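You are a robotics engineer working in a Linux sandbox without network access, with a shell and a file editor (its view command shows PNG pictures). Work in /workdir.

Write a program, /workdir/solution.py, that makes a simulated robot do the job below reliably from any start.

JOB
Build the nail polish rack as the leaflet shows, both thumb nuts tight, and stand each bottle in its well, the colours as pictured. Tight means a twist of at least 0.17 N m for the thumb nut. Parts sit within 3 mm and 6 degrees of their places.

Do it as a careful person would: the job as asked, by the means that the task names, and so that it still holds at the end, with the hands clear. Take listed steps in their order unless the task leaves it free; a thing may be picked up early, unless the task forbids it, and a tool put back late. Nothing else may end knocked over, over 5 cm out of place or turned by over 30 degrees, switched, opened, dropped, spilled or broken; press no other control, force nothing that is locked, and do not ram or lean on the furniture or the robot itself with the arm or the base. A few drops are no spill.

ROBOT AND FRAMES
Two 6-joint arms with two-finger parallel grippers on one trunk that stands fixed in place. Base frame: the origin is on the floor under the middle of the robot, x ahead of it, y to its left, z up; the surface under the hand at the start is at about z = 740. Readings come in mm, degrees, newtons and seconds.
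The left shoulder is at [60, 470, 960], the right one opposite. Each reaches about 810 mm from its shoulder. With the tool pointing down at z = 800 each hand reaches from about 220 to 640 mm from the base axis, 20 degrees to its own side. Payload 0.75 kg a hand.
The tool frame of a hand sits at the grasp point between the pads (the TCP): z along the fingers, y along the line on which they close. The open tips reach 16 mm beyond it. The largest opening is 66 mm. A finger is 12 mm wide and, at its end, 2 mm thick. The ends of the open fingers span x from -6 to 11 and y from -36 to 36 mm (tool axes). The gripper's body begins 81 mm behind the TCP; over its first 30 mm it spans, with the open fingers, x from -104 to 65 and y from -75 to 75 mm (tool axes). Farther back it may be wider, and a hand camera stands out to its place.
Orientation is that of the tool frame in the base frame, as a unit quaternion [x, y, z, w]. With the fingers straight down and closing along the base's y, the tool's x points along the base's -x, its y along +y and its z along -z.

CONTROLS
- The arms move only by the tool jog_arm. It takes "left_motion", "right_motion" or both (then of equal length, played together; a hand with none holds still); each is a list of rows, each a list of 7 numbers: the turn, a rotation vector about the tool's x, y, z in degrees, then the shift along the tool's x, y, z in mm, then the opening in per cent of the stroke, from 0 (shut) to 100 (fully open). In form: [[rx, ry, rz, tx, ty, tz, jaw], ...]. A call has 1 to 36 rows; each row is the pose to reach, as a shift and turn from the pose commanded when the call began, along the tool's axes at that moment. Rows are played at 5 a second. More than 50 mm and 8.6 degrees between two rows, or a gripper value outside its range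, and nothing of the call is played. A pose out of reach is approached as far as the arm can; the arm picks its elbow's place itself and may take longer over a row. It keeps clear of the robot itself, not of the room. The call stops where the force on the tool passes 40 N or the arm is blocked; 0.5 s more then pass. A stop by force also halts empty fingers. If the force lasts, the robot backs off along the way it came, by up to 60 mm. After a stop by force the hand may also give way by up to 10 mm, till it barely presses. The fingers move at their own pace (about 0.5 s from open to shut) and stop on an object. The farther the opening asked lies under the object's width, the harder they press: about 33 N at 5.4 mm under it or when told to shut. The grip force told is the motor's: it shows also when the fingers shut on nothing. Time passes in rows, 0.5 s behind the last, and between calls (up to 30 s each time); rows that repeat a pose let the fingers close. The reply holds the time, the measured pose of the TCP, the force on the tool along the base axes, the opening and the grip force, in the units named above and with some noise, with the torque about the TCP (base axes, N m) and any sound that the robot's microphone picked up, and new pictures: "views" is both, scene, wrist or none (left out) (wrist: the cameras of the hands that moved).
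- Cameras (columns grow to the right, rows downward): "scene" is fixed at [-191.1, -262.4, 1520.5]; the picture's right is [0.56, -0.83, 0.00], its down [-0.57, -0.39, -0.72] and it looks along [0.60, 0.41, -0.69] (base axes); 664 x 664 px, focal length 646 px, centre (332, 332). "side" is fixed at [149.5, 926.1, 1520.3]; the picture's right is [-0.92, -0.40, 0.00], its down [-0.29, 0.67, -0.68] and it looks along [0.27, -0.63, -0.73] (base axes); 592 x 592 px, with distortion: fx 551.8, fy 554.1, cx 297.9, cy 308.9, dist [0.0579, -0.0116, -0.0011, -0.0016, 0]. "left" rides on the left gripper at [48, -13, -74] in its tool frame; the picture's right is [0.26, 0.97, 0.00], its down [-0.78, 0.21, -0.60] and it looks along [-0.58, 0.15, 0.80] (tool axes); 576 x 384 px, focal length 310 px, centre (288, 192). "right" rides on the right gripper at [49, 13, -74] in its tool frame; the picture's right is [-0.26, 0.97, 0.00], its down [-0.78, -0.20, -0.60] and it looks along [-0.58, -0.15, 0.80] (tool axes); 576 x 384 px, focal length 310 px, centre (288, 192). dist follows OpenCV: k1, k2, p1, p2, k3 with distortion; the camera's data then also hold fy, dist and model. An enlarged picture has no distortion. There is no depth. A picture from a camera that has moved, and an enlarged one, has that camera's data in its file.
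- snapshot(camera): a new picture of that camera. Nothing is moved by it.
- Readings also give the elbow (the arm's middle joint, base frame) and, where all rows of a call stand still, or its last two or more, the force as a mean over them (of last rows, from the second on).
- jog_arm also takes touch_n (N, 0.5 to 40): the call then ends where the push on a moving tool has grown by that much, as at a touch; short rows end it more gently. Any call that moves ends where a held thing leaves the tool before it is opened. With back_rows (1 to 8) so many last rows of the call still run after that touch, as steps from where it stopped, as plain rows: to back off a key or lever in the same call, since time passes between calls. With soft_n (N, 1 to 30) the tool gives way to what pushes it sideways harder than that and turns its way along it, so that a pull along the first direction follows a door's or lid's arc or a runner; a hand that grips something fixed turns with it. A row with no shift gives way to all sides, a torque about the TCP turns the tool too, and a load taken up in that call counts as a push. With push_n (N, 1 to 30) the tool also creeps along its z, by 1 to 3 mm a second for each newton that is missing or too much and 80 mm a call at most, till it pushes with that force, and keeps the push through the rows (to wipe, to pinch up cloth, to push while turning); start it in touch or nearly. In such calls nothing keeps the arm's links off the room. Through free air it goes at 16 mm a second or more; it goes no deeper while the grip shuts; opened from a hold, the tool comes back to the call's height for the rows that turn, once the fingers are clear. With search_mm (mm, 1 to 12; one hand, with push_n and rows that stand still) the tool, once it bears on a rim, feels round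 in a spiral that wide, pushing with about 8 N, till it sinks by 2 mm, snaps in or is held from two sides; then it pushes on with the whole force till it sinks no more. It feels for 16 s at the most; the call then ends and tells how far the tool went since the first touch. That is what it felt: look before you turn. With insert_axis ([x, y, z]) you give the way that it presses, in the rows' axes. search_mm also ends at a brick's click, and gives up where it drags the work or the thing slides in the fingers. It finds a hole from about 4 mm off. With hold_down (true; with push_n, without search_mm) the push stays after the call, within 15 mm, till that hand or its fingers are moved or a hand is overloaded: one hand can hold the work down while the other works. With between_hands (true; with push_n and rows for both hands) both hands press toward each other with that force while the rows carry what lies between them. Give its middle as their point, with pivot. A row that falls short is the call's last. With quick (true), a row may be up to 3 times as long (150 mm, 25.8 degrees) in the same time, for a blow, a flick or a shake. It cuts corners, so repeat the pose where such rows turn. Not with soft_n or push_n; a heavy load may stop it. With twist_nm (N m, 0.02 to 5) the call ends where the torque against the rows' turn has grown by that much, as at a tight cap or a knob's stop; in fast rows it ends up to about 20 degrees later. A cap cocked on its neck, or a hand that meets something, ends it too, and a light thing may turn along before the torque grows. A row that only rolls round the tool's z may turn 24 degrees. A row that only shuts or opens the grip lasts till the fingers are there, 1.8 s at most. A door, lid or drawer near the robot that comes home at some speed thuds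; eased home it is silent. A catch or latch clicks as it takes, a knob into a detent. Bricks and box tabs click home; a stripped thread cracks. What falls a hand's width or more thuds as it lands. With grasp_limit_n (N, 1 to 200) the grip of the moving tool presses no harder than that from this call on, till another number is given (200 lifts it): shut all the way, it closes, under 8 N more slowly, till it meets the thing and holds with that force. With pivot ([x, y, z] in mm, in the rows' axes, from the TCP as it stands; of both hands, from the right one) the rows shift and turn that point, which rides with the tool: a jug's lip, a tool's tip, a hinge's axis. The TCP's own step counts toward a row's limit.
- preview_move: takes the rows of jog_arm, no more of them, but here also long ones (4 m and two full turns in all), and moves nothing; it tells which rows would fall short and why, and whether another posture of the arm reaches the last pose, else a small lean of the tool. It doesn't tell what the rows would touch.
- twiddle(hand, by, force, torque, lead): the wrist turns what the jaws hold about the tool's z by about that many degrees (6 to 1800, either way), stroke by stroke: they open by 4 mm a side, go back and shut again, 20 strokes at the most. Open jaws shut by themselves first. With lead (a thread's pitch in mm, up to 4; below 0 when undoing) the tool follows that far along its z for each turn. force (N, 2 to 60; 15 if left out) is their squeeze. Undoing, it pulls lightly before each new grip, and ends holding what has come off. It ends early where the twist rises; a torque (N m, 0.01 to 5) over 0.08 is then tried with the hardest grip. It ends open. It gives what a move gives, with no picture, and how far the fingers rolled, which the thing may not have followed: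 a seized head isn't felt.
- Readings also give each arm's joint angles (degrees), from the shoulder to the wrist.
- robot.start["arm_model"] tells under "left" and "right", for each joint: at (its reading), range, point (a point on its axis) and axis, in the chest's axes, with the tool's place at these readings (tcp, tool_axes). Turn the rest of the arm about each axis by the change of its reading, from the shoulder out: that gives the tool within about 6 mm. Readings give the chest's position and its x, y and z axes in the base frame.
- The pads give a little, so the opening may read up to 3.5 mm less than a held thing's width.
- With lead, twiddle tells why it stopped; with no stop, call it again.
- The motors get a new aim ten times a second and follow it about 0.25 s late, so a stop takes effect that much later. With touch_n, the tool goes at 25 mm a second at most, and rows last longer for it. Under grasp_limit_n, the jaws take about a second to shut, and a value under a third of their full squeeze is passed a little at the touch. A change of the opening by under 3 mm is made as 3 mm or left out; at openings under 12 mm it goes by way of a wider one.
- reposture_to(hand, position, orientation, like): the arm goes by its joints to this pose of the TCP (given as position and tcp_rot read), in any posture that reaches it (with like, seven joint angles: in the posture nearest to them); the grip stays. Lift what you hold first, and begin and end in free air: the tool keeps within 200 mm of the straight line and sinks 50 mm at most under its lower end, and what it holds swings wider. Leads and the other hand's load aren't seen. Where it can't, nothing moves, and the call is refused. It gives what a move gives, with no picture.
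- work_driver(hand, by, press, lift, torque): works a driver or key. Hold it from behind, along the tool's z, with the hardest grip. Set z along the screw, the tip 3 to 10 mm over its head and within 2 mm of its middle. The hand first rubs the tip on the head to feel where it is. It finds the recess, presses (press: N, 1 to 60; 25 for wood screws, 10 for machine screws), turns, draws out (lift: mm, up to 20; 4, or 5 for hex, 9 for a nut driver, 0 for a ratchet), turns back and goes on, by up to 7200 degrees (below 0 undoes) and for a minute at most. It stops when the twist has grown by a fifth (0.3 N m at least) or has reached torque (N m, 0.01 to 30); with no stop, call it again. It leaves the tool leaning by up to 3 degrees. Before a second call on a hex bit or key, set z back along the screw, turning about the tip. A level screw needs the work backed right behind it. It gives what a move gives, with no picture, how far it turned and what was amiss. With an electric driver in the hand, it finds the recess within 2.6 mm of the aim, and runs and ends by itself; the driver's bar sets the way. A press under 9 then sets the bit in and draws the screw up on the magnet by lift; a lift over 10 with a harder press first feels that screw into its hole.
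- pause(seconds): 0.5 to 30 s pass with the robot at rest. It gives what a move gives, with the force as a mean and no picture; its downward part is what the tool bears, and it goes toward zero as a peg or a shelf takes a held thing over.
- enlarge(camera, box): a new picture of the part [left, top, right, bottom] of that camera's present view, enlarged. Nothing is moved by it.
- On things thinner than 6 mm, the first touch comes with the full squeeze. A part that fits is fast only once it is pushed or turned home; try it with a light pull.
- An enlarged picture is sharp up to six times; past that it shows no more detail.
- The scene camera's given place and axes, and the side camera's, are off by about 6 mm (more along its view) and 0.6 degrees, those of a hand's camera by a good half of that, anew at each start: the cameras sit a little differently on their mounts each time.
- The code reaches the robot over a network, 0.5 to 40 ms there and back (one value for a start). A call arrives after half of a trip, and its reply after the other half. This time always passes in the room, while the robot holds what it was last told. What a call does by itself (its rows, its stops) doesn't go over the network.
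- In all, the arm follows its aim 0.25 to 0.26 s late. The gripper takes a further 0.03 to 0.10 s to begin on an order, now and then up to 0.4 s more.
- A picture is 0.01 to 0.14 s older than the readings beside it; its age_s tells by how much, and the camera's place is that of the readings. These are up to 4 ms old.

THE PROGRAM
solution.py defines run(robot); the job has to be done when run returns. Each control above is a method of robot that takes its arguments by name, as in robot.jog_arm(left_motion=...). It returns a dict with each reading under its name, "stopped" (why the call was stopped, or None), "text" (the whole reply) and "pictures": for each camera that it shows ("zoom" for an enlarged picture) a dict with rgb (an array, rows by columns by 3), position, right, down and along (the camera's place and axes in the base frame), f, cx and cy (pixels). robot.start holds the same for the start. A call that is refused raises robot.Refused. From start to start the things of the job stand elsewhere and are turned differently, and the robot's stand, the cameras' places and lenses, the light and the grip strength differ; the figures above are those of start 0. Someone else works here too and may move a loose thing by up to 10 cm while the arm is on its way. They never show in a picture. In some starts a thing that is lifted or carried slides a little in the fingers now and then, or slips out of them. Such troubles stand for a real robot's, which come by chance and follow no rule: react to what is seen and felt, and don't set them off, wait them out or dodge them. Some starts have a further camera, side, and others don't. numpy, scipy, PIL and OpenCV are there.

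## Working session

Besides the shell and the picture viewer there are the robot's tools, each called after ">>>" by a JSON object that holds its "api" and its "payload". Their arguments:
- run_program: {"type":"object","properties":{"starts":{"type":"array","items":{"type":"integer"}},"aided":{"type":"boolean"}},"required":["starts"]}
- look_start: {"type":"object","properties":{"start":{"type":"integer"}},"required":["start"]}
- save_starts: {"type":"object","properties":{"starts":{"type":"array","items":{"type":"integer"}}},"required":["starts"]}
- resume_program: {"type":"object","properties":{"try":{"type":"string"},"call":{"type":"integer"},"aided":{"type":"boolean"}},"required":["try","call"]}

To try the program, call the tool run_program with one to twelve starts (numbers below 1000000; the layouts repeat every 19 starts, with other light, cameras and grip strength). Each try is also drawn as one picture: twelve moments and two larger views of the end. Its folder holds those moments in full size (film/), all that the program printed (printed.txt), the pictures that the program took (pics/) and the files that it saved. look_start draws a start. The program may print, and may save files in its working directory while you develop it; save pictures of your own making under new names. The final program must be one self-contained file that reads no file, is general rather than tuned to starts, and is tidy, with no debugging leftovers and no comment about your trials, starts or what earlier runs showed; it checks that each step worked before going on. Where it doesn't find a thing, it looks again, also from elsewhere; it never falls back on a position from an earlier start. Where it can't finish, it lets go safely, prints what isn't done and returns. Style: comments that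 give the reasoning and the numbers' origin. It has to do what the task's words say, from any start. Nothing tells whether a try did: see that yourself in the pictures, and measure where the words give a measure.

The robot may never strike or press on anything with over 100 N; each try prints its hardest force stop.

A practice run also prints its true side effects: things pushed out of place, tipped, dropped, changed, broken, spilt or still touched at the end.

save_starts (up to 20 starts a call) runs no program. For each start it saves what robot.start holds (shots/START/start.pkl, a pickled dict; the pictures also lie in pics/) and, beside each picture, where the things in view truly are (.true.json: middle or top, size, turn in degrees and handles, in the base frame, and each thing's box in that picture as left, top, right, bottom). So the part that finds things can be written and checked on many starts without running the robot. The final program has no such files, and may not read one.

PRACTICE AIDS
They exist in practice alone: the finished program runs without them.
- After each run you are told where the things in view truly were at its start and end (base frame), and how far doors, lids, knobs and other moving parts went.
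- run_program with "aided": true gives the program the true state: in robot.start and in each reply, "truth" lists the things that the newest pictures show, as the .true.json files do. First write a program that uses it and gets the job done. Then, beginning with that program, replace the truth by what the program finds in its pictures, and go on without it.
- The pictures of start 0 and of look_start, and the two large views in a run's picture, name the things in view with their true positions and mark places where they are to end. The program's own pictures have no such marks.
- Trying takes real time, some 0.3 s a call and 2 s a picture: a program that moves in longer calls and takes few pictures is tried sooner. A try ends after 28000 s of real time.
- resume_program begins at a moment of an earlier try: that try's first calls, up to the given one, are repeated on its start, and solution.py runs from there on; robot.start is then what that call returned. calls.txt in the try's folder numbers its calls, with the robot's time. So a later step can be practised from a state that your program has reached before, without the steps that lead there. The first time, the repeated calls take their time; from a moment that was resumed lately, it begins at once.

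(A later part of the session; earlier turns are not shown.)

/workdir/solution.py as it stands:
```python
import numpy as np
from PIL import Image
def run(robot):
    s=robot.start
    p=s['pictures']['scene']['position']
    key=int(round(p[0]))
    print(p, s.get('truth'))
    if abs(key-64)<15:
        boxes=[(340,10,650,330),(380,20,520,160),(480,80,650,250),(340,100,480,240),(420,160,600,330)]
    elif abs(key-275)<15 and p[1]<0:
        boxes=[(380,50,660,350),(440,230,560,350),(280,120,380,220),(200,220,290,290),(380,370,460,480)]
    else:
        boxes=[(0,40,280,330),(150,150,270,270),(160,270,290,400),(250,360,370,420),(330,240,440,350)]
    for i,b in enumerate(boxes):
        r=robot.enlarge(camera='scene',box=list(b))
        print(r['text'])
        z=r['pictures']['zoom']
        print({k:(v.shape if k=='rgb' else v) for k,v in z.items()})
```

View /tmp/z1.png

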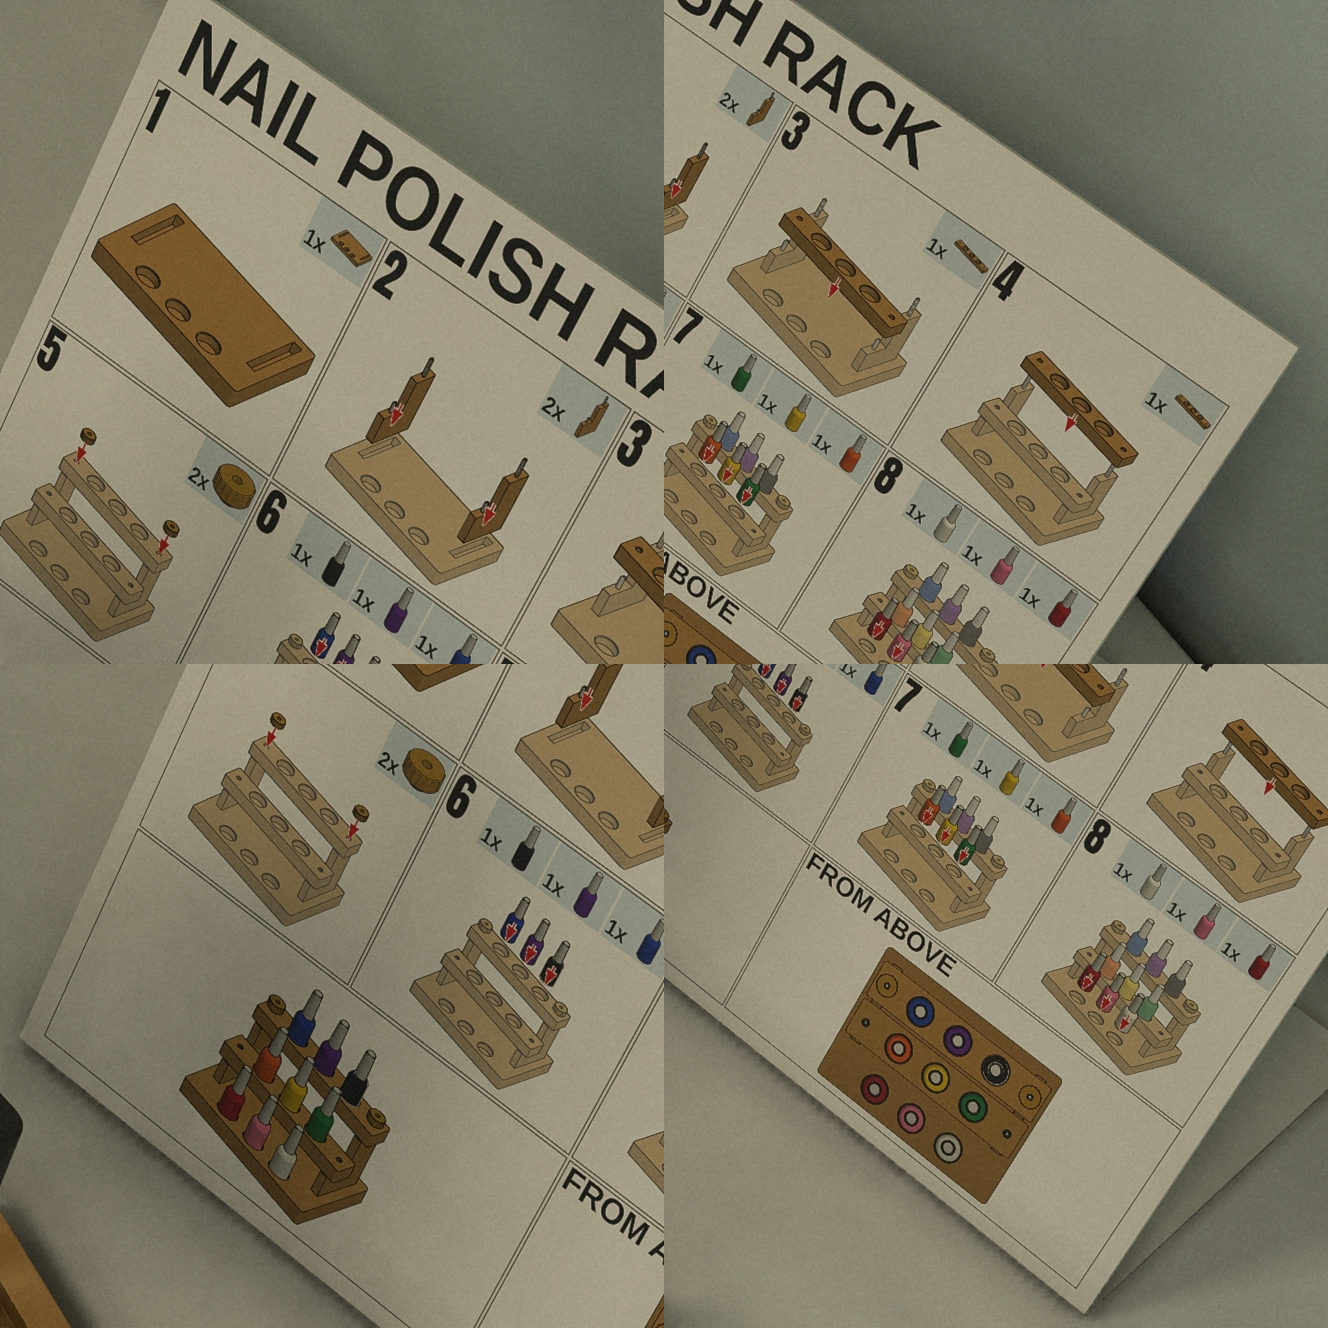

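View /tmp/z8.png

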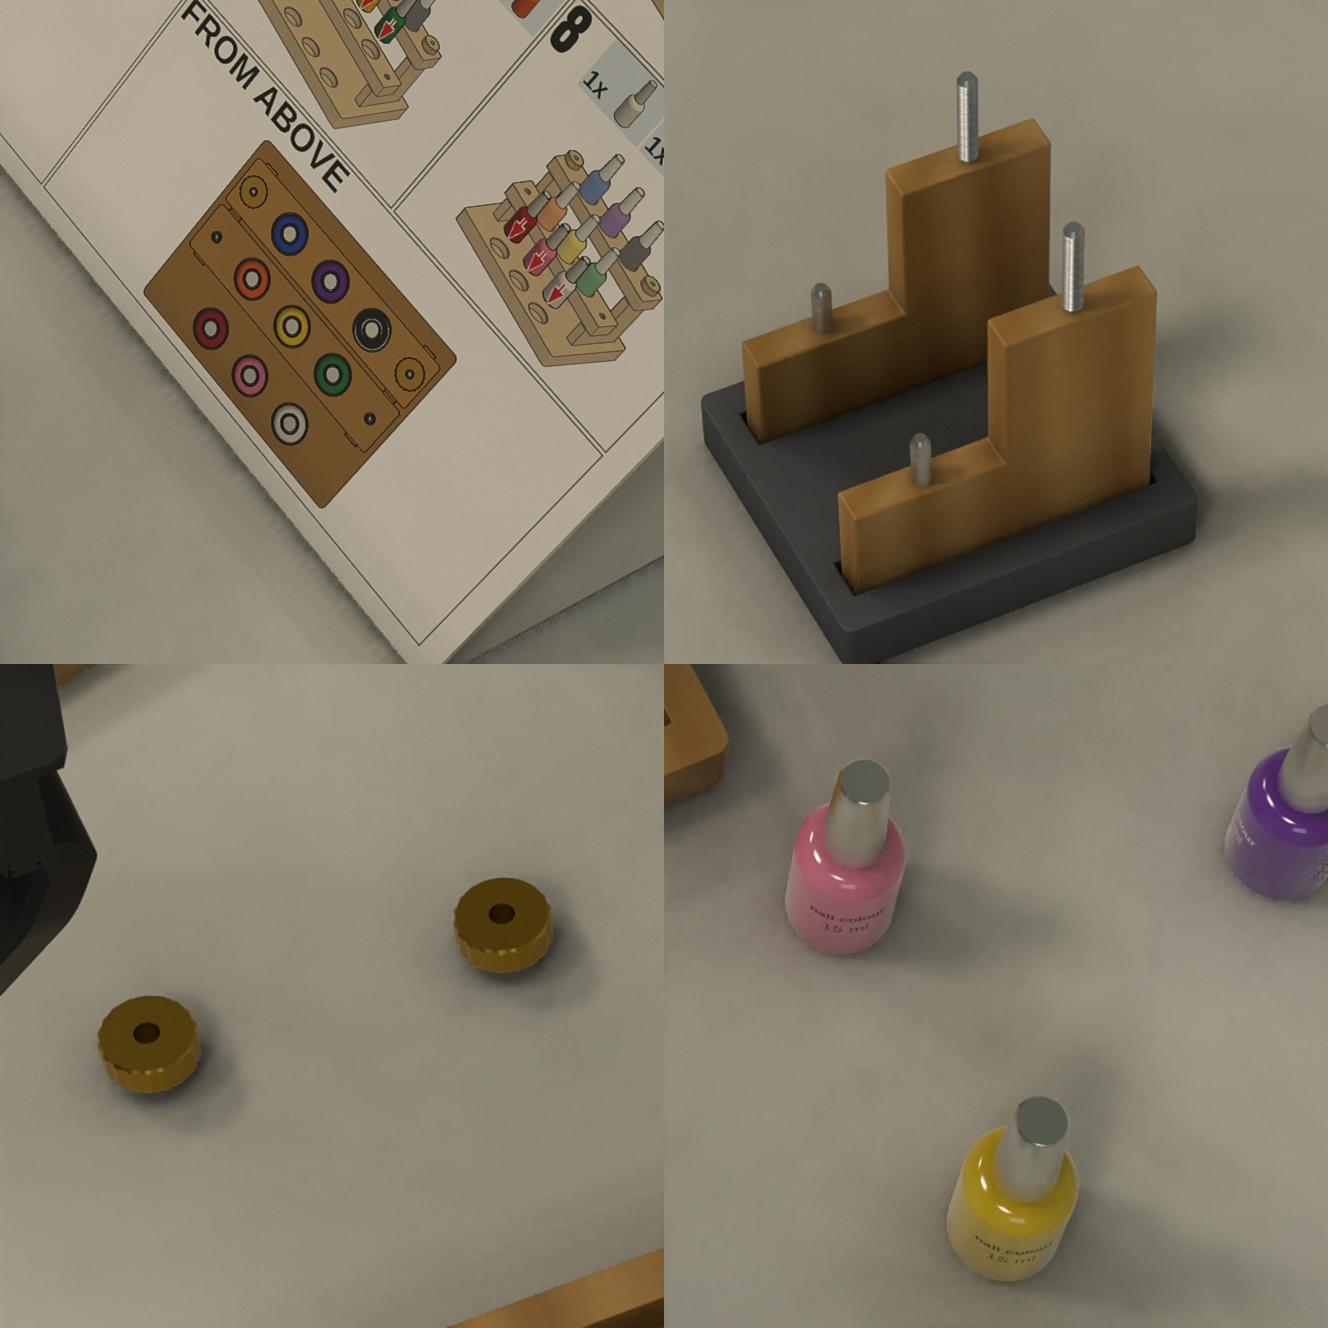

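View /tmp/z16.png

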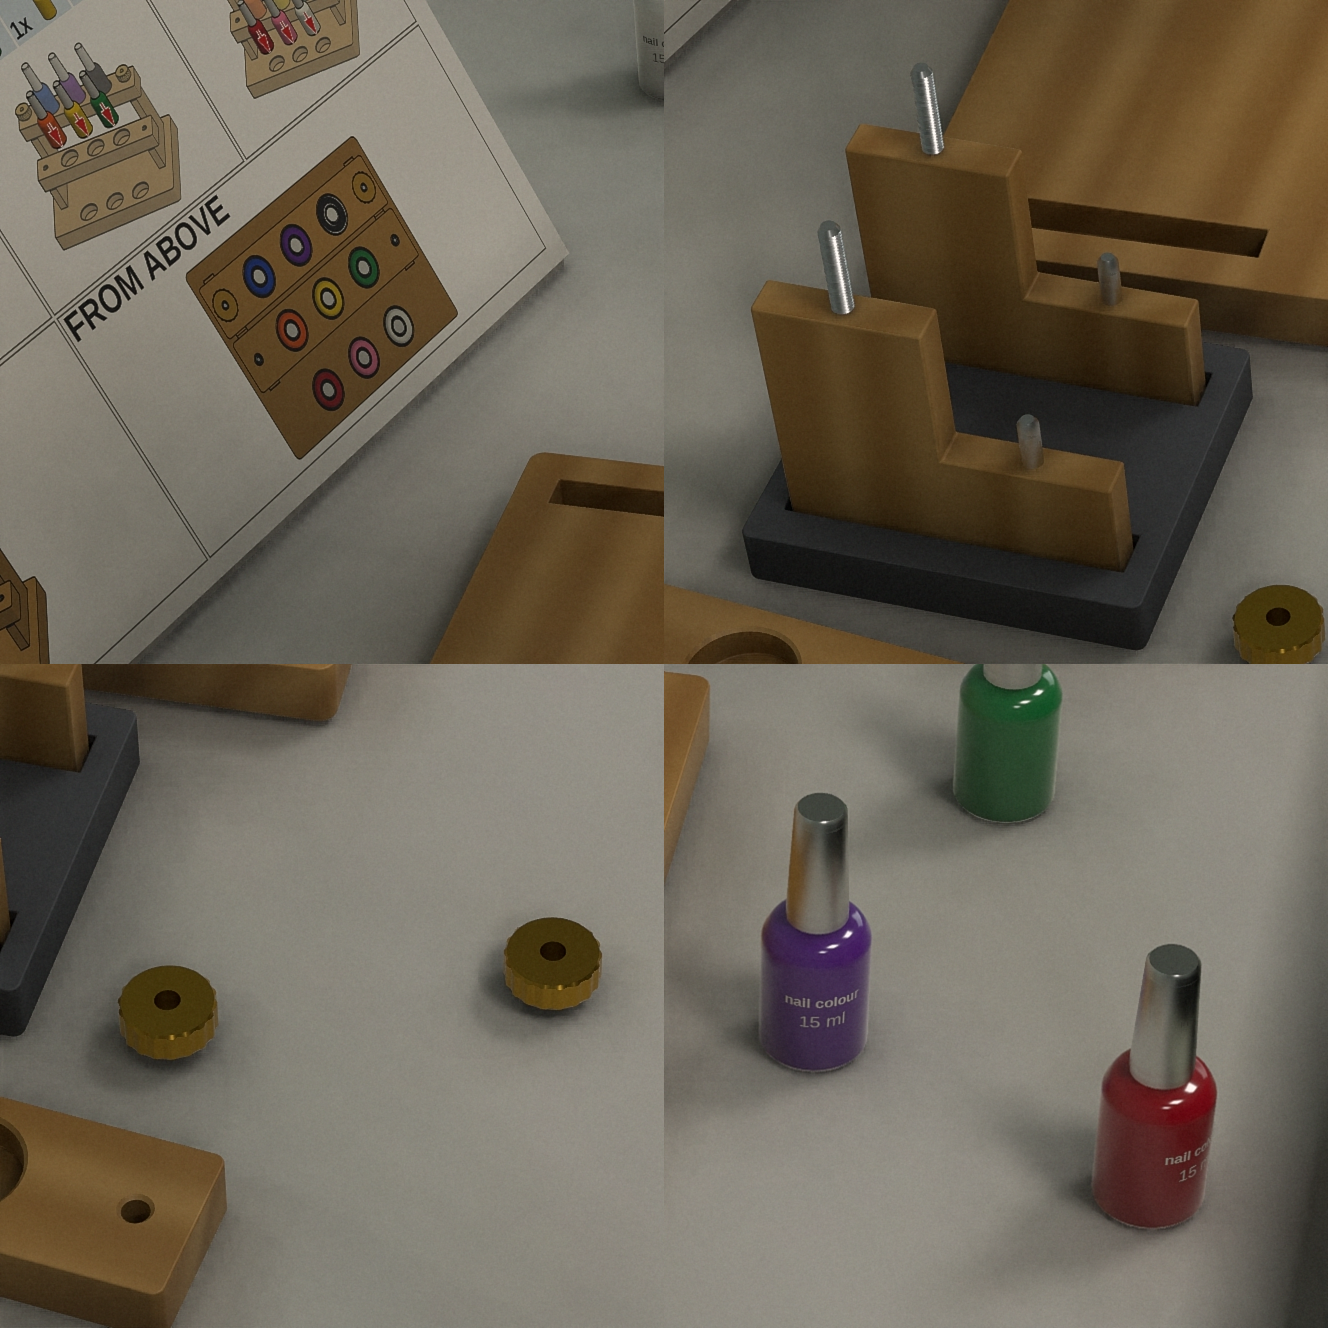

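```bash
mkdir -p /workdir/dev && cd /workdir && cat > dev/explib.py <<'E'
import numpy as np, pickle, math
from scipy.spatial.transform import Rotation as Rot
def down(yaw=0.0, pitch=0.0):
    """tool pointing down; yaw about base z; pitch about tool y"""
    return Rot.from_euler('z',yaw,degrees=True).as_matrix()@np.diag([-1.,1,-1])@Rot.from_euler('y',pitch,degrees=True).as_matrix()
class Ex:
    def __init__(s,robot):
        s.r=robot; s.last=robot.start; s.log=[]; s.rec('start',{},robot.start)
        s.cmd={h:s.pose(h) for h in('left','right')}
        s.jaw={'left':100,'right':100}
    def rec(s,n,a,r):
        d={k:v for k,v in r.items() if k!='pictures'}
        d['pics']={c:{k:v for k,v in p.items() if k!='rgb'} for c,p in r.get('pictures',{}).items()}
        s.log.append((n,a,d,{h:(c[0].copy(),c[1].copy()) for h,c in getattr(s,'cmd',{}).items()}))
        if 'left_position' in r: s.last=r
    def call(s,n,**a):
        r=getattr(s.r,n)(**a); s.rec(n,a,r); return r
    def pose(s,h):
        return np.array(s.last[h+'_position']),Rot.from_quat(s.last[h+'_tcp_rot']).as_matrix()
    def path(s,h,pts,**kw):
        p0,R0=s.cmd[h]; rows=[]
        for p,R in pts:
            rows.append([*map(float,Rot.from_matrix(R0.T@R).as_rotvec(degrees=True)),*map(float,R0.T@(np.array(p)-p0)),s.jaw[h]])
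        s.cmd[h]=(np.array(pts[-1][0],float),pts[-1][1])
        return s.call('jog_arm',**{h+'_motion':rows},**kw)
    def go(s,h,p,R=None,step=30,hold=2,**kw):
        p0,R0=s.cmd[h]; p=np.array(p,float)
        if R is None:R=R0
        rv=Rot.from_matrix(R0.T@R).as_rotvec()
        n=max(1,math.ceil(max(np.linalg.norm(p-p0)/step,np.degrees(np.linalg.norm(rv))/8)))
        pts=[(p0+(p-p0)*k/n,R0@Rot.from_rotvec(rv*k/n).as_matrix()) for k in range(1,n+1)]
        pts+=[pts[-1]]*hold
        while pts:
            r=s.path(h,pts[:36],**(kw if len(pts)<=36 else {})); pts=pts[36:]
        return r
    def show(s,h,tag=''):
        p,R=s.pose(h); c,C=s.cmd[h]
        print(tag,'t',s.last['time'],'cmd',c.round(1),'err',(p-c).round(1),'rot',Rot.from_matrix(R@C.T).as_rotvec(degrees=True).round(2),'F',s.last[h+'_contact_force'],'q',s.last[h+'_joint angles'],s.last['stopped'] or '')
    def save(s): pickle.dump(s.log,open('log.pkl','wb'))
E
cat > dev/e1.py <<'E'
import time,os
def run(robot):
    print(os.getcwd(), os.listdir('.'))
    e=Ex(robot); h='left'
    t=time.time()
    e.go('right',[300,-350,1000],down(0)); e.show('right')
    print(e.last['text'])
    r=e.call('preview_move',left_motion=[[0,0,0,0,0,50,100]]); print(r)
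    r=e.call('preview_move',left_motion=[[0,0,0,-900,0,50,100]]); print(r['text'])
    for p,y in [([400,80,930],0),([400,80,860],0),([430,170,900],-45),([480,170,900],-90),([480,-20,900],90),([420,265,930],0),([500,380,920],-90),([500,170,920],90),([400,368,840],0),([488,420,830],-90),([390,306,790],0),([320,84,860],0)]:
        e.go(h,[p[0],p[1],960],down(y))
        e.go(h,p,down(y),views='wrist'); e.show(h)
        e.call('enlarge',camera='left',box=[144,0,432,192])
    print(time.time()-t)
    p=np.array([420,80,900.])
    e.go(h,p+[0,0,40]);e.go(h,p); e.show(h)
    for i in range(3):
        e.call('pause',seconds=1); e.show(h,'pause')
    for ax in range(3):
        for sg,n in ((1,6),(-1,12),(1,6)):
            for i in range(n):
                p[ax]+=sg*2; e.go(h,p,hold=1); e.show(h,'ax%d'%ax)
    print(time.time()-t)
    e.save()
E
cat dev/explib.py dev/e1.py > solution.py
```

```text
(no output)
```

>>> {"api": "run_program", "payload": {"starts": [16]}}

```text
start 16: the program ran to its end; ended at 110 s after 116 calls; force stops 0; side effects: rack base is still touched; picture: runs/003_start16/film.png
truly, at the start (base frame, mm): rack base middle [482.0, 79.0, 751.0], turned -87.0 degrees; stepped rack side middle [500.0, 298.0, 804.0], turned -90.0 degrees; rack tier middle [488.0, 368.0, 749.0], turned -5.0 degrees; stepped rack side middle [500.0, 232.0, 804.0], turned -90.0 degrees; rack tier middle [437.0, 508.0, 749.0], turned 44.0 degrees; red nail polish middle [252.0, 122.0, 779.0], turned -121.0 degrees; pink nail polish middle [490.0, -138.0, 779.0], turned -144.0 degrees; white nail polish middle [606.0, -299.0, 779.0], turned -172.0 degrees; orange nail polish middle [301.0, -129.0, 779.0], turned 168.0 degrees; yellow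 nail polish middle [306.0, -344.0, 779.0], turned -33.0 degrees; green nail polish middle [318.0, -34.0, 779.0], turned 27.0 degrees; blue nail polish middle [428.0, -128.0, 779.0], turned 73.0 degrees; purple nail polish middle [349.0, 84.0, 779.0], turned -159.0 degrees; black nail polish middle [493.0, -318.0, 779.0], turned 51.0 degrees; thumb nut middle [406.0, 306.0, 746.0], turned -101.0 degrees; thumb nut middle [316.0, 267.0, 746.0], turned 138.0 degrees
truly, at the end (base frame, mm): rack base middle [481.0, 78.0, 751.0], turned -87.0 degrees; stepped rack side middle [500.0, 298.0, 804.0], turned -90.0 degrees; rack tier middle [488.0, 368.0, 749.0], turned -5.0 degrees; stepped rack side middle [500.0, 232.0, 804.0], turned -90.0 degrees; rack tier middle [437.0, 508.0, 749.0], turned 44.0 degrees; red nail polish middle [252.0, 122.0, 779.0], turned -121.0 degrees; pink nail polish middle [490.0, -138.0, 779.0], turned -144.0 degrees; white nail polish middle [606.0, -299.0, 779.0], turned -172.0 degrees; orange nail polish middle [301.0, -129.0, 779.0], turned 168.0 degrees; yellow nail polish middle [306.0, -344.0, 779.0], turned -33.0 degrees; green nail polish middle [318.0, -34.0, 779.0], turned 27.0 degrees; blue nail polish middle [428.0, -128.0, 779.0], turned 73.0 degrees; purple nail polish middle [349.0, 84.0, 779.0], turned -159.0 degrees; black nail polish middle [493.0, -318.0, 779.0], turned 51.0 degrees; thumb nut middle [406.0, 306.0, 746.0], turned -101.0 degrees; thumb nut middle [316.0, 267.0, 746.0], turned 138.0 degrees
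 [3.3, -4.1, -0.8] q [56.4, 66.1, 0.0, 33.4, -0.7, 80.0, 24.3] 
ax2 t 96.6 cmd [420.  80. 906.] err [ -27.6 -105.6 -128. ] rot [  0.12  -1.04 -32.16] F [2.9, -3.6, -1.1] q [56.4, 66.1, 0.0, 33.4, -0.7, 79.8, 24.3] 
ax2 t 97.5 cmd [420.  80. 904.] err [ -26.7 -106.1 -126.2] rot [  0.    -1.28 -32.16] F [4.1, -6.8, -0.6] q [56.4, 66.1, 0.0, 33.5, -0.7, 79.5, 24.3] 
ax2 t 98.4 cmd [420.  80. 902.] err [ -26.6 -106.1 -124.1] rot [ -0.12  -1.39 -32.16] F [-0.8, -0.8, -0.5] q [56.4, 66.1, 0.0, 33.5, -0.8, 79.5, 24.3] 
ax2 t 99.3 cmd [420.  80. 900.] err [ -26.2 -106.5 -122.1] rot [ -0.23  -1.39 -32.16] F [1.0, 0.3, 0.5] q [56.4, 66.1, 0.0, 33.5, -0.8, 79.3, 24.3] 
ax2 t 100.2 cmd [420.  80. 898.] err [ -26.  -107.1 -119.1] rot [ -0.35  -1.63 -32.16] F [-4.0, 6.6, 1.3] q [56.3, 66.1, 0.0, 33.3, -0.8, 79.3, 24.3] 
ax2 t 101.1 cmd [420.  80. 896.] err [ -25.2 -108.  -117.2] rot [ -0.46  -1.74 -32.05] F [2.1, -1.5, 0.7] q [56.3, 66.1, 0.0, 33.3, -0.8, 79.0, 24.3] 
ax2 t 102.0 cmd [420.  80. 894.] err [ -24.8 -108.7 -115.6] rot [ -0.7   -1.97 -32.04] F [0.2, -0.4, 1.5] q [56.3, 66.1, 0.0, 33.4, -0.8, 78.7, 24.3] 
ax2 t 103.0 cmd [420.  80. 892.] err [ -24.3 -109.2 -113.7] rot [ -0.81  -2.21 -32.04] F [-0.3, -1.2, 1.4] q [56.3, 66.1, 0.0, 33.4, -0.8, 78.4, 24.3] 
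ax2 t 103.9 cmd [420.  80. 890.] err [ -23.9 -109.3 -111.8] rot [ -0.81  -2.21 -32.04] F [-3.3, 5.7, 0.8] q [56.3, 66.1, 0.0, 33.4, -0.8, 78.4, 24.3] 
ax2 t 104.8 cmd [420.  80. 888.] err [ -24.3 -109.3 -110.7] rot [ -0.81  -2.21 -32.04] F [-3.6, 5.3, 4.4] q [56.3, 66.2, 0.0, 33.3, -0.8, 78.4, 24.3] 
ax2 t 105.7 cmd [420.  80. 890.] err [ -24.2 -109.4 -112.7] rot [ -0.81  -2.21 -32.04] F [-4.3, 7.2, 2.4] q [56.3, 66.2, 0.0, 33.3, -0.8, 78.4, 24.3] 
ax2 t 106.6 cmd [420.  80. 892.] err [ -24.2 -109.3 -114.8] rot [ -0.81  -2.21 -32.04] F [2.5, -4.8, 4.6] q [56.3, 66.2, 0.0, 33.3, -0.8, 78.3, 24.3] 
ax2 t 107.5 cmd [420.  80. 894.] err [ -24.2 -109.3 -116.8] rot [ -0.81  -2.21 -32.04] F [3.0, -4.7, 4.1] q [56.3, 66.2, 0.0, 33.4, -0.8, 78.3, 24.3] 
ax2 t 108.4 cmd [420.  80. 896.] err [ -24.2 -109.3 -118.7] rot [ -0.81  -2.21 -32.04] F [2.7, -3.6, 2.4] q [56.3, 66.2, 0.0, 33.4, -0.8, 78.3, 24.3] 
ax2 t 109.3 cmd [420.  80. 898.] err [ -24.4 -108.7 -120.8] rot [ -0.7   -1.97 -32.15] F [2.4, -3.8, 0.1] q [56.3, 66.2, 0.0, 33.4, -0.8, 78.5, 24.3] 
ax2 t 110.2 cmd [420.  80. 900.] err [ -25.  -108.  -122.7] rot [ -0.58  -1.86 -32.05] F [0.7, -0.8, -1.1] q [56.3, 66.2, 0.0, 33.4, -0.8, 78.7, 24.3] 
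140.37413239479065
```

```bash
cd /workdir; ls runs/003*; cat runs/003*/printed.txt
```

```text
calls.txt
film
film.png
log.pkl
pics
printed.txt
solution.py
/workdir/runs/003_start16 ['.link', 'solution.py', 'printed.txt', 'pics']
 t 2.6 cmd [ 300. -350. 1000.] err [1.4 0.6 0.5] rot [0.11 0.23 0.11] F [3.9, 1.4, 0.8] q [26.5, -15.5, 0.0, 118.0, 0.2, 77.7, 26.3] 
time: 2.6
left_position: [322.4, 146.3, 1038.3]
left_tcp_rot: [0.001, 1.0, 0.003, -0.003]
left_contact_force: [-0.3, -0.7, -1.7]
left_mean force: [0.0, 0.11, -0.23]
left_ft_torque: [0.0, 0.01, -0.04]
left_opening: 66.0
left_gripper_force: 0.0
left_joint angles: [50.9, 11.7, 0.0, 79.0, 0.1, 89.9, 50.8]
left_elbow: [135.0, 377.8, 1241.9]
right_position: [301.4, -349.4, 1000.5]
right_tcp_rot: [-0.001, 1.0, 0.001, -0.002]
right_contact_force: [3.9, 1.4, 0.8]
right_mean force: [3.53, 1.56, 0.39]
right_ft_torque: [-0.02, -0.13, 0.0]
right_opening: 66.0
right_gripper_force: 0.1
right_joint angles: [26.5, -15.5, 0.0, 118.0, 0.2, 77.7, 26.3]
right_elbow: [39.9, -479.9, 1264.9]
right joints allow a turn about the tool's z of: [150.0, -200.0]
chest position: [0.0, 0.0, 960.1]
chest axes: [[1.0, 0.0, 0.0], [0.0, 1.0, 0.0], [0.0, 0.0, 1.0]]
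{'stopped': None, 'text': 'every row is in reach', 'every row is in reach': '', 'pictures': {}}
left hand would fall short: row 1 (row 1: the arm is stretched; short by 731.0 mm and 0.0 degrees; no clear posture reaches the last pose from here)
 t 5.6 cmd [400.  80. 930.] err [-0.5 -1.7  7.6] rot [-0.46 -0.23 -0.11] F [0.2, -1.5, 2.5] q [49.0, 34.5, 0.0, 62.5, 0.2, 82.6, 48.8] 
 t 8.5 cmd [400.  80. 860.] err [ 2.1 -2.9  6.1] rot [-0.46 -0.23 -0.23] F [0.1, -0.1, 2.9] q [48.9, 38.5, 0.0, 69.3, 0.2, 71.7, 48.6] 
 t 11.9 cmd [430. 170. 900.] err [-0.3 -1.2  7.9] rot [-0.47 -0.55 -0.03] F [0.2, -1.1, 2.8] q [39.1, 27.0, 0.0, 81.0, 0.1, 71.4, -6.0] 
 t 15.4 cmd [480. 170. 900.] err [1.1 0.  5.4] rot [-0.32 -0.16  0.16] F [0.7, 0.4, 2.0] q [35.4, 35.6, 0.0, 66.7, 0.2, 77.5, -54.5] 
 t 19.8 cmd [480. -20. 900.] err [ -1.8  90.6 -49.7] rot [ -0.09   2.4  -84.26] F [8.5, -8.3, -0.6] q [43.7, 58.4, 0.0, 34.9, 0.1, 89.0, 49.4] 
 t 21.9 cmd [420. 265. 930.] err [  80.6 -185.6 -106. ] rot [ 1.26  1.95 -2.52] F [9.2, -7.7, -1.7] q [41.5, 65.1, 0.0, 26.6, 0.3, 90.7, 38.9] 
 t 25.9 cmd [500. 380. 920.] err [  72.1 -203.6 -110. ] rot [1.05 2.03 8.92] F [9.6, -5.7, -1.2] q [29.7, 66.6, 0.0, 26.3, 0.3, 89.5, -51.4] 
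 t 28.2 cmd [500. 170. 920.] err [  74.7   -4.2 -138. ] rot [  -1.86    0.7  -162.17] F [7.1, -3.8, 0.3] q [30.5, 70.8, 0.0, 23.2, 0.4, 87.3, -41.8] 
 t 29.9 cmd [400. 368. 840.] err [ 178.7 -205.6  -66.5] rot [ -0.49  -0.74 -73.33] F [3.6, -0.4, 14.2] q [30.5, 70.4, 0.0, 25.5, 0.4, 83.5, -42.9] 
 t 31.3 cmd [488. 420. 830.] err [  92.9 -261.2  -55.4] rot [-1.71 -1.22 13.07] F [0.9, -0.3, 21.8] q [30.7, 69.7, 0.0, 26.9, 0.6, 81.5, -46.5] 
 t 34.2 cmd [390. 306. 790.] err [ 151.1 -208.4  -11.3] rot [ -0.81  -1.63 -32.41] F [1.5, -0.4, 1.5] q [37.7, 71.0, 0.0, 23.4, 0.2, 83.8, 5.3] 
 t 38.3 cmd [320.  84. 860.] err [  70.5 -108.9  -49.7] rot [ -0.35  -1.39 -32.16] F [1.6, -2.9, 0.4] q [56.5, 62.3, 0.0, 34.7, -0.7, 81.8, 24.4] 
60.327045917510986
 t 40.4 cmd [420.  80. 900.] err [ -20.1 -114.4 -116.5] rot [ -0.35  -1.63 -32.16] F [1.3, -1.8, 0.6] q [56.3, 71.3, 0.0, 21.9, -0.8, 85.3, 24.1] 
pause t 41.9 cmd [420.  80. 900.] err [ -20.  -114.2 -116.9] rot [ -0.35  -1.63 -32.16] F [1.1, -1.7, -0.5] q [56.2, 71.3, 0.0, 22.0, -0.8, 85.3, 24.1] 
pause t 43.4 cmd [420.  80. 900.] err [ -19.9 -113.8 -117.2] rot [ -0.35  -1.63 -32.16] F [0.3, -1.3, 0.2] q [56.2, 71.3, 0.0, 22.0, -0.8, 85.3, 24.1] 
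pause t 45.0 cmd [420.  80. 900.] err [ -19.9 -113.7 -117.6] rot [ -0.35  -1.63 -32.16] F [0.6, -1.3, 0.8] q [56.2, 71.3, 0.0, 22.0, -0.8, 85.2, 24.1] 
ax0 t 45.9 cmd [422.  80. 900.] err [ -22.1 -112.5 -122.1] rot [ -0.23  -1.39 -32.05] F [1.6, -3.3, 0.5] q [56.2, 71.2, 0.0, 23.1, -0.8, 84.5, 24.1] 
ax0 t 46.6 cmd [424.  80. 900.] err [ -24.1 -112.4 -122.2] rot [ -0.23  -1.39 -32.05] F [2.0, -3.8, 0.4] q [56.2, 71.2, 0.0, 23.1, -0.8, 84.5, 24.1] 
ax0 t 47.5 cmd [426.  80. 900.] err [ -24.4 -113.6 -118.9] rot [ -0.46  -1.86 -32.05] F [2.0, -2.6, 1.0] q [56.1, 71.3, 0.0, 22.4, -0.8, 84.7, 24.0] 
ax0 t 48.2 cmd [428.  80. 900.] err [ -26.5 -113.4 -119.4] rot [ -0.46  -1.74 -32.05] F [1.6, -3.3, 0.0] q [56.1, 71.3, 0.0, 22.5, -0.8, 84.6, 24.0] 
ax0 t 49.1 cmd [430.  80. 900.] err [ -27.4 -114.3 -116.4] rot [ -0.7   -1.97 -32.04] F [-3.1, 6.3, -0.4] q [56.1, 71.4, 0.0, 21.7, -0.8, 85.0, 24.0] 
ax0 t 50.0 cmd [432.  80. 900.] err [ -28.7 -113.9 -117.9] rot [ -0.7   -2.09 -32.15] F [2.1, -2.3, -0.1] q [56.0, 71.3, 0.0, 22.1, -0.8, 84.6, 23.9] 
ax0 t 50.9 cmd [430.  80. 900.] err [ -27.5 -112.2 -123. ] rot [ -0.46  -1.74 -32.05] F [3.9, -7.0, 4.6] q [56.0, 71.1, 0.0, 23.5, -0.8, 83.8, 23.9] 
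ax0 t 51.8 cmd [428.  80. 900.] err [ -25.7 -111.4 -122.7] rot [ -0.35  -1.63 -32.05] F [-3.3, 4.7, -0.8] q [56.0, 70.9, 0.0, 23.9, -0.8, 83.8, 23.9] 
ax0 t 52.8 cmd [426.  80. 900.] err [ -23.9 -111.1 -123.1] rot [ -0.35  -1.74 -32.05] F [6.2, -9.7, 3.6] q [56.0, 70.3, 0.0, 25.1, -0.8, 83.0, 23.9] 
ax0 t 53.7 cmd [424.  80. 900.] err [ -23.4 -109.2 -122.8] rot [ -0.46  -1.86 -32.16] F [3.3, -4.6, 1.4] q [56.0, 68.3, 0.0, 29.1, -0.9, 80.9, 23.9] 
ax0 t 54.6 cmd [422.  80. 900.] err [ -22.1 -108.  -122.9] rot [ -0.46  -1.97 -32.16] F [7.6, -9.0, 3.7] q [56.0, 67.5, 0.0, 30.7, -0.9, 80.1, 23.9] 
ax0 t 55.5 cmd [420.  80. 900.] err [ -21.4 -106.8 -122.9] rot [ -0.46  -1.86 -32.16] F [6.6, -9.2, 3.5] q [56.0, 66.7, 0.0, 32.3, -0.9, 79.3, 23.9] 
ax0 t 56.4 cmd [418.  80. 900.] err [ -20.9 -105.4 -122.9] rot [ -0.35  -1.97 -32.3 ] F [7.1, -9.3, 4.3] q [56.1, 65.7, 0.0, 34.4, -1.0, 78.2, 24.0] 
ax0 t 57.3 cmd [416.  80. 900.] err [ -19.7 -104.7 -122.8] rot [ -0.35  -1.97 -32.16] F [7.6, -8.9, 4.9] q [56.1, 65.2, 0.0, 35.4, -1.0, 77.8, 24.0] 
ax0 t 58.2 cmd [414.  80. 900.] err [ -20.4 -102.7 -122.9] rot [ -0.23  -1.86 -32.16] F [7.1, -9.6, 3.8] q [56.2, 64.1, 0.0, 37.5, -1.0, 76.8, 24.1] 
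ax0 t 59.1 cmd [412.  80. 900.] err [ -19.3 -102.1 -122.9] rot [ -0.35  -1.97 -32.05] F [4.9, -5.2, 2.2] q [56.3, 63.5, 0.0, 38.7, -1.0, 76.1, 24.4] 
ax0 t 60.0 cmd [410.  80. 900.] err [ -18.6 -101.2 -123. ] rot [ -0.23  -1.97 -32.05] F [7.5, -9.2, 3.8] q [56.3, 63.0, 0.0, 39.8, -1.0, 75.6, 24.4] 
ax0 t 61.0 cmd [408.  80. 900.] err [ -18.9  -99.8 -123.2] rot [ -0.23  -1.97 -32.16] F [7.2, -8.9, 3.7] q [56.5, 62.0, 0.0, 41.8, -1.1, 74.6, 24.5] 
ax0 t 61.9 cmd [410.  80. 900.] err [ -22.1  -99.9 -122.7] rot [ -0.23  -1.74 -32.16] F [-3.4, 5.7, 0.7] q [56.5, 62.0, 0.0, 41.7, -1.0, 74.8, 24.6] 
ax0 t 62.8 cmd [412.  80. 900.] err [ -21.6 -103.8 -114.5] rot [ -0.7   -2.32 -32.15] F [-4.9, 7.2, 1.2] q [56.5, 62.1, 0.0, 40.0, -0.9, 75.7, 24.6] 
ax0 t 63.7 cmd [414.  80. 900.] err [ -22.7 -105.2 -114.2] rot [ -0.81  -2.44 -32.04] F [-6.8, 7.7, -0.6] q [56.5, 62.6, 0.0, 38.9, -0.9, 76.2, 24.6] 
ax0 t 64.6 cmd [416.  80. 900.] err [ -23.9 -106.5 -114.2] rot [ -0.81  -2.44 -32.04] F [-5.6, 9.8, 0.6] q [56.5, 63.4, 0.0, 37.4, -0.9, 77.0, 24.6] 
ax0 t 65.5 cmd [418.  80. 900.] err [ -24.6 -107.9 -113.4] rot [ -0.81  -2.44 -32.04] F [-5.3, 8.2, 1.2] q [56.5, 64.0, 0.0, 35.9, -0.9, 77.8, 24.6] 
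ax0 t 66.4 cmd [420.  80. 900.] err [ -25.2 -110.1 -113.1] rot [ -0.81  -2.44 -32.04] F [-6.1, 8.5, 0.3] q [56.5, 65.2, 0.0, 33.6, -0.9, 79.0, 24.5] 
ax1 t 67.3 cmd [420.  82. 900.] err [ -23.5 -110.5 -113.5] rot [ -0.7   -2.32 -32.04] F [0.9, -1.7, 0.9] q [56.3, 65.2, 0.0, 33.6, -0.9, 79.0, 24.3] 
ax1 t 68.2 cmd [420.  84. 900.] err [ -23.7 -109.  -119.7] rot [ -0.46  -1.86 -32.05] F [-0.2, 1.2, -0.2] q [56.1, 65.2, 0.0, 34.8, -0.9, 78.4, 24.2] 
ax1 t 69.2 cmd [420.  86. 900.] err [ -22.6 -109.4 -120.8] rot [ -0.23  -1.74 -32.05] F [0.8, -0.4, -0.1] q [55.9, 65.1, 0.0, 35.1, -0.9, 78.3, 24.0] 
ax1 t 70.2 cmd [420.  88. 900.] err [ -21.4 -109.4 -122.2] rot [ -0.12  -1.63 -32.05] F [2.4, -5.2, 0.5] q [55.7, 65.1, 0.0, 35.4, -0.9, 78.1, 23.8] 
ax1 t 71.1 cmd [420.  90. 900.] err [ -21.6 -110.9 -123.1] rot [ -0.23  -1.74 -32.16] F [5.6, -8.4, 5.1] q [55.7, 64.8, 0.0, 36.2, -0.8, 77.6, 23.6] 
ax1 t 72.0 cmd [420.  92. 900.] err [ -21.8 -112.5 -123.1] rot [ -0.35  -1.63 -32.52] F [5.3, -10.4, 4.5] q [55.7, 64.5, 0.0, 36.8, -0.8, 77.2, 23.3] 
ax1 t 72.9 cmd [420.  90. 900.] err [ -21.8 -110.4 -123. ] rot [ -0.35  -1.63 -32.52] F [3.3, -6.3, 1.1] q [55.6, 64.5, 0.0, 36.8, -0.7, 77.2, 23.3] 
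ax1 t 73.8 cmd [420.  88. 900.] err [ -22.  -108.3 -122.7] rot [ -0.35  -1.63 -32.3 ] F [-3.2, 4.8, -1.0] q [55.6, 64.5, 0.0, 36.8, -0.7, 77.4, 23.4] 
ax1 t 74.7 cmd [420.  86. 900.] err [ -21.7 -106.6 -122.3] rot [ -0.35  -1.63 -32.16] F [-4.6, 5.5, 0.2] q [55.6, 64.5, 0.0, 36.7, -0.7, 77.4, 23.5] 
ax1 t 75.6 cmd [420.  84. 900.] err [ -20.5 -107.4 -116.7] rot [ -0.7   -2.09 -32.04] F [-4.4, 8.0, -0.6] q [55.7, 64.5, 0.0, 35.5, -0.7, 77.9, 23.8] 
ax1 t 76.5 cmd [420.  82. 900.] err [ -21.9 -108.8 -113.8] rot [ -0.93  -2.21 -32.15] F [-5.4, 8.7, 0.4] q [56.0, 64.8, 0.0, 34.5, -0.7, 78.5, 24.0] 
ax1 t 77.5 cmd [420.  80. 900.] err [ -22.3 -107.  -113.8] rot [ -0.93  -2.21 -32.15] F [-2.1, 3.1, 1.4] q [56.1, 64.8, 0.0, 34.5, -0.7, 78.5, 24.1] 
ax1 t 78.4 cmd [420.  78. 900.] err [ -24.  -107.3 -113.3] rot [ -0.93  -2.32 -32.04] F [-5.2, 8.8, 1.2] q [56.3, 65.3, 0.0, 33.4, -0.7, 79.1, 24.3] 
ax1 t 79.3 cmd [420.  76. 900.] err [ -24.1 -107.5 -113.9] rot [ -0.93  -2.21 -32.15] F [-5.4, 9.3, 0.8] q [56.4, 66.0, 0.0, 32.0, -0.8, 79.7, 24.4] 
ax1 t 80.2 cmd [420.  74. 900.] err [ -25.4 -107.7 -113.6] rot [ -0.93  -2.21 -32.15] F [-6.1, 7.7, 0.1] q [56.7, 66.7, 0.0, 30.6, -0.8, 80.5, 24.6] 
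ax1 t 81.1 cmd [420.  72. 900.] err [ -26.  -106.7 -112.9] rot [ -0.93  -2.21 -32.15] F [-2.3, 4.4, 1.3] q [56.8, 67.0, 0.0, 29.9, -0.8, 80.9, 24.8] 
ax1 t 82.0 cmd [420.  70. 900.] err [ -27.6 -105.8 -113.2] rot [ -0.93  -2.32 -32.04] F [-4.8, 9.3, 0.8] q [56.9, 67.2, 0.0, 29.6, -0.8, 81.0, 24.9] 
ax1 t 82.9 cmd [420.  68. 900.] err [ -28.4 -106.2 -114.1] rot [ -0.93  -2.21 -32.15] F [-3.7, 6.7, 1.4] q [57.1, 67.9, 0.0, 28.2, -0.8, 81.6, 25.1] 
ax1 t 83.8 cmd [420.  70. 900.] err [ -28.8 -108.2 -114.4] rot [ -0.93  -2.32 -32.04] F [-0.4, 0.4, 1.1] q [57.2, 67.9, 0.0, 28.3, -0.8, 81.6, 25.2] 
ax1 t 84.7 cmd [420.  72. 900.] err [ -29.9 -107.6 -118.8] rot [ -0.58  -1.86 -32.05] F [1.7, -4.5, 0.5] q [57.1, 67.9, 0.0, 29.2, -0.8, 81.3, 25.2] 
ax1 t 85.7 cmd [420.  74. 900.] err [ -29.3 -106.9 -122.8] rot [ -0.23  -1.51 -31.94] F [2.6, -5.8, 0.1] q [56.9, 67.8, 0.0, 30.1, -0.8, 80.8, 25.0] 
ax1 t 86.6 cmd [420.  76. 900.] err [ -29.3 -108.5 -123. ] rot [ -0.35  -1.74 -32.16] F [4.1, -9.1, 4.3] q [56.9, 67.3, 0.0, 31.2, -0.8, 80.1, 24.8] 
ax1 t 87.5 cmd [420.  78. 900.] err [ -29.5 -110.2 -122.8] rot [ -0.46  -1.63 -32.41] F [3.7, -9.5, 3.5] q [56.9, 67.0, 0.0, 31.8, -0.7, 79.7, 24.6] 
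ax1 t 88.4 cmd [420.  80. 900.] err [ -29.2 -111.2 -122.8] rot [ -0.46  -1.63 -32.52] F [4.0, -10.5, 4.3] q [56.8, 66.6, 0.0, 32.5, -0.7, 79.4, 24.4] 
ax2 t 89.3 cmd [420.  80. 902.] err [ -28.8 -110.8 -124.8] rot [ -0.46  -1.63 -32.41] F [2.9, -6.7, 2.2] q [56.7, 66.6, 0.0, 32.6, -0.7, 79.4, 24.4] 
ax2 t 90.2 cmd [420.  80. 904.] err [ -28.7 -109.1 -127.1] rot [ -0.35  -1.51 -32.41] F [6.2, -10.9, 2.5] q [56.7, 66.3, 0.0, 33.1, -0.7, 79.3, 24.3] 
ax2 t 91.1 cmd [420.  80. 906.] err [ -28.5 -108.4 -129.1] rot [ -0.23  -1.39 -32.41] F [5.7, -9.4, 1.4] q [56.6, 66.2, 0.0, 33.4, -0.7, 79.3, 24.3] 
ax2 t 92.0 cmd [420.  80. 908.] err [ -27.2 -106.9 -130.9] rot [ -0.12  -1.28 -32.16] F [2.2, -5.1, -1.6] q [56.4, 66.2, 0.0, 33.4, -0.7, 79.4, 24.3] 
ax2 t 92.9 cmd [420.  80. 910.] err [ -27.4 -106.4 -132.8] rot [  0.    -1.16 -32.16] F [3.9, -6.1, -1.0] q [56.4, 66.2, 0.0, 33.4, -0.7, 79.6, 24.3] 
ax2 t 93.8 cmd [420.  80. 912.] err [ -28.3 -105.  -134.6] rot [  0.23  -0.93 -32.16] F [-0.3, -0.5, -1.5] q [56.4, 66.1, 0.0, 33.4, -0.7, 80.0, 24.3] 
ax2 t 94.8 cmd [420.  80. 910.] err [ -28.2 -105.  -132.3] rot [  0.23  -0.93 -32.16] F [2.9, -3.2, -1.6] q [56.4, 66.1, 0.0, 33.4, -0.7, 80.0, 24.3] 
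ax2 t 95.7 cmd [420.  80. 908.] err [ -28.  -105.  -130.1] rot [  0.23  -0.93 -32.16] F [3.3, -4.1, -0.8] q [56.4, 66.1, 0.0, 33.4, -0.7, 80.0, 24.3] 
ax2 t 96.6 cmd [420.  80. 906.] err [ -27.6 -105.6 -128. ] rot [  0.12  -1.04 -32.16] F [2.9, -3.6, -1.1] q [56.4, 66.1, 0.0, 33.4, -0.7, 79.8, 24.3] 
ax2 t 97.5 cmd [420.  80. 904.] err [ -26.7 -106.1 -126.2] rot [  0.    -1.28 -32.16] F [4.1, -6.8, -0.6] q [56.4, 66.1, 0.0, 33.5, -0.7, 79.5, 24.3] 
ax2 t 98.4 cmd [420.  80. 902.] err [ -26.6 -106.1 -124.1] rot [ -0.12  -1.39 -32.16] F [-0.8, -0.8, -0.5] q [56.4, 66.1, 0.0, 33.5, -0.8, 79.5, 24.3] 
ax2 t 99.3 cmd [420.  80. 900.] err [ -26.2 -106.5 -122.1] rot [ -0.23  -1.39 -32.16] F [1.0, 0.3, 0.5] q [56.4, 66.1, 0.0, 33.5, -0.8, 79.3, 24.3] 
ax2 t 100.2 cmd [420.  80. 898.] err [ -26.  -107.1 -119.1] rot [ -0.35  -1.63 -32.16] F [-4.0, 6.6, 1.3] q [56.3, 66.1, 0.0, 33.3, -0.8, 79.3, 24.3] 
ax2 t 101.1 cmd [420.  80. 896.] err [ -25.2 -108.  -117.2] rot [ -0.46  -1.74 -32.05] F [2.1, -1.5, 0.7] q [56.3, 66.1, 0.0, 33.3, -0.8, 79.0, 24.3] 
ax2 t 102.0 cmd [420.  80. 894.] err [ -24.8 -108.7 -115.6] rot [ -0.7   -1.97 -32.04] F [0.2, -0.4, 1.5] q [56.3, 66.1, 0.0, 33.4, -0.8, 78.7, 24.3] 
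ax2 t 103.0 cmd [420.  80. 892.] err [ -24.3 -109.2 -113.7] rot [ -0.81  -2.21 -32.04] F [-0.3, -1.2, 1.4] q [56.3, 66.1, 0.0, 33.4, -0.8, 78.4, 24.3] 
ax2 t 103.9 cmd [420.  80. 890.] err [ -23.9 -109.3 -111.8] rot [ -0.81  -2.21 -32.04] F [-3.3, 5.7, 0.8] q [56.3, 66.1, 0.0, 33.4, -0.8, 78.4, 24.3] 
ax2 t 104.8 cmd [420.  80. 888.] err [ -24.3 -109.3 -110.7] rot [ -0.81  -2.21 -32.04] F [-3.6, 5.3, 4.4] q [56.3, 66.2, 0.0, 33.3, -0.8, 78.4, 24.3] 
ax2 t 105.7 cmd [420.  80. 890.] err [ -24.2 -109.4 -112.7] rot [ -0.81  -2.21 -32.04] F [-4.3, 7.2, 2.4] q [56.3, 66.2, 0.0, 33.3, -0.8, 78.4, 24.3] 
ax2 t 106.6 cmd [420.  80. 892.] err [ -24.2 -109.3 -114.8] rot [ -0.81  -2.21 -32.04] F [2.5, -4.8, 4.6] q [56.3, 66.2, 0.0, 33.3, -0.8, 78.3, 24.3] 
ax2 t 107.5 cmd [420.  80. 894.] err [ -24.2 -109.3 -116.8] rot [ -0.81  -2.21 -32.04] F [3.0, -4.7, 4.1] q [56.3, 66.2, 0.0, 33.4, -0.8, 78.3, 24.3] 
ax2 t 108.4 cmd [420.  80. 896.] err [ -24.2 -109.3 -118.7] rot [ -0.81  -2.21 -32.04] F [2.7, -3.6, 2.4] q [56.3, 66.2, 0.0, 33.4, -0.8, 78.3, 24.3] 
ax2 t 109.3 cmd [420.  80. 898.] err [ -24.4 -108.7 -120.8] rot [ -0.7   -1.97 -32.15] F [2.4, -3.8, 0.1] q [56.3, 66.2, 0.0, 33.4, -0.8, 78.5, 24.3] 
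ax2 t 110.2 cmd [420.  80. 900.] err [ -25.  -108.  -122.7] rot [ -0.58  -1.86 -32.05] F [0.7, -0.8, -1.1] q [56.3, 66.2, 0.0, 33.4, -0.8, 78.7, 24.3] 
140.37413239479065
```

```bash
cd /workdir; cat > dev/mont.py <<'E'
import sys
from PIL import Image, ImageDraw
def mont(files,out,cols=2,scale=1.0):
    ims=[Image.open(f).convert('RGB') if isinstance(f,str) else Image.fromarray(f) for f in files]
    ims=[i.resize((int(i.width*scale),int(i.height*scale)),Image.LANCZOS) for i in ims]
    w=max(i.width for i in ims);h=max(i.height for i in ims)
    W=Image.new('RGB',(w*cols,h*((len(ims)+cols-1)//cols)))
    for k,i in enumerate(ims):
        if isinstance(files[k],str): ImageDraw.Draw(i).text((3,3),files[k].split('/')[-1],fill=(255,255,0))
        W.paste(i,(k%cols*w,k//cols*h))
    W.save(out)
if __name__=='__main__': mont(sys.argv[4:],sys.argv[1],int(sys.argv[2]),float(sys.argv[3]))
E
ls runs/003_start16/pics/*.png | head -30 | tr '\n' ' '; python3 dev/mont.py /tmp/a.png 2 1 $(ls runs/003_start16/pics/*.png | sed -n 5,12p)
```

```text
runs/003_start16/pics/000_left.png runs/003_start16/pics/000_right.png runs/003_start16/pics/000_scene.png runs/003_start16/pics/000_side.png runs/003_start16/pics/005_left.png runs/003_start16/pics/007_zoom.png runs/003_start16/pics/009_left.png runs/003_start16/pics/010_zoom.png runs/003_start16/pics/012_left.png runs/003_start16/pics/014_zoom.png runs/003_start16/pics/016_left.png runs/003_start16/pics/017_zoom.png runs/003_start16/pics/020_left.png runs/003_start16/pics/021_zoom.png runs/003_start16/pics/023_left.png runs/003_start16/pics/024_zoom.png runs/003_start16/pics/027_left.png runs/003_start16/pics/028_zoom.png runs/003_start16/pics/030_left.png runs/003_start16/pics/031_zoom.png runs/003_start16/pics/033_left.png runs/003_start16/pics/035_zoom.png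 runs/003_start16/pics/037_left.png runs/003_start16/pics/038_zoom.png runs/003_start16/pics/040_left.png runs/003_start16/pics/041_zoom.png runs/003_start16/pics/044_left.png runs/003_start16/pics/045_zoom.png 
```

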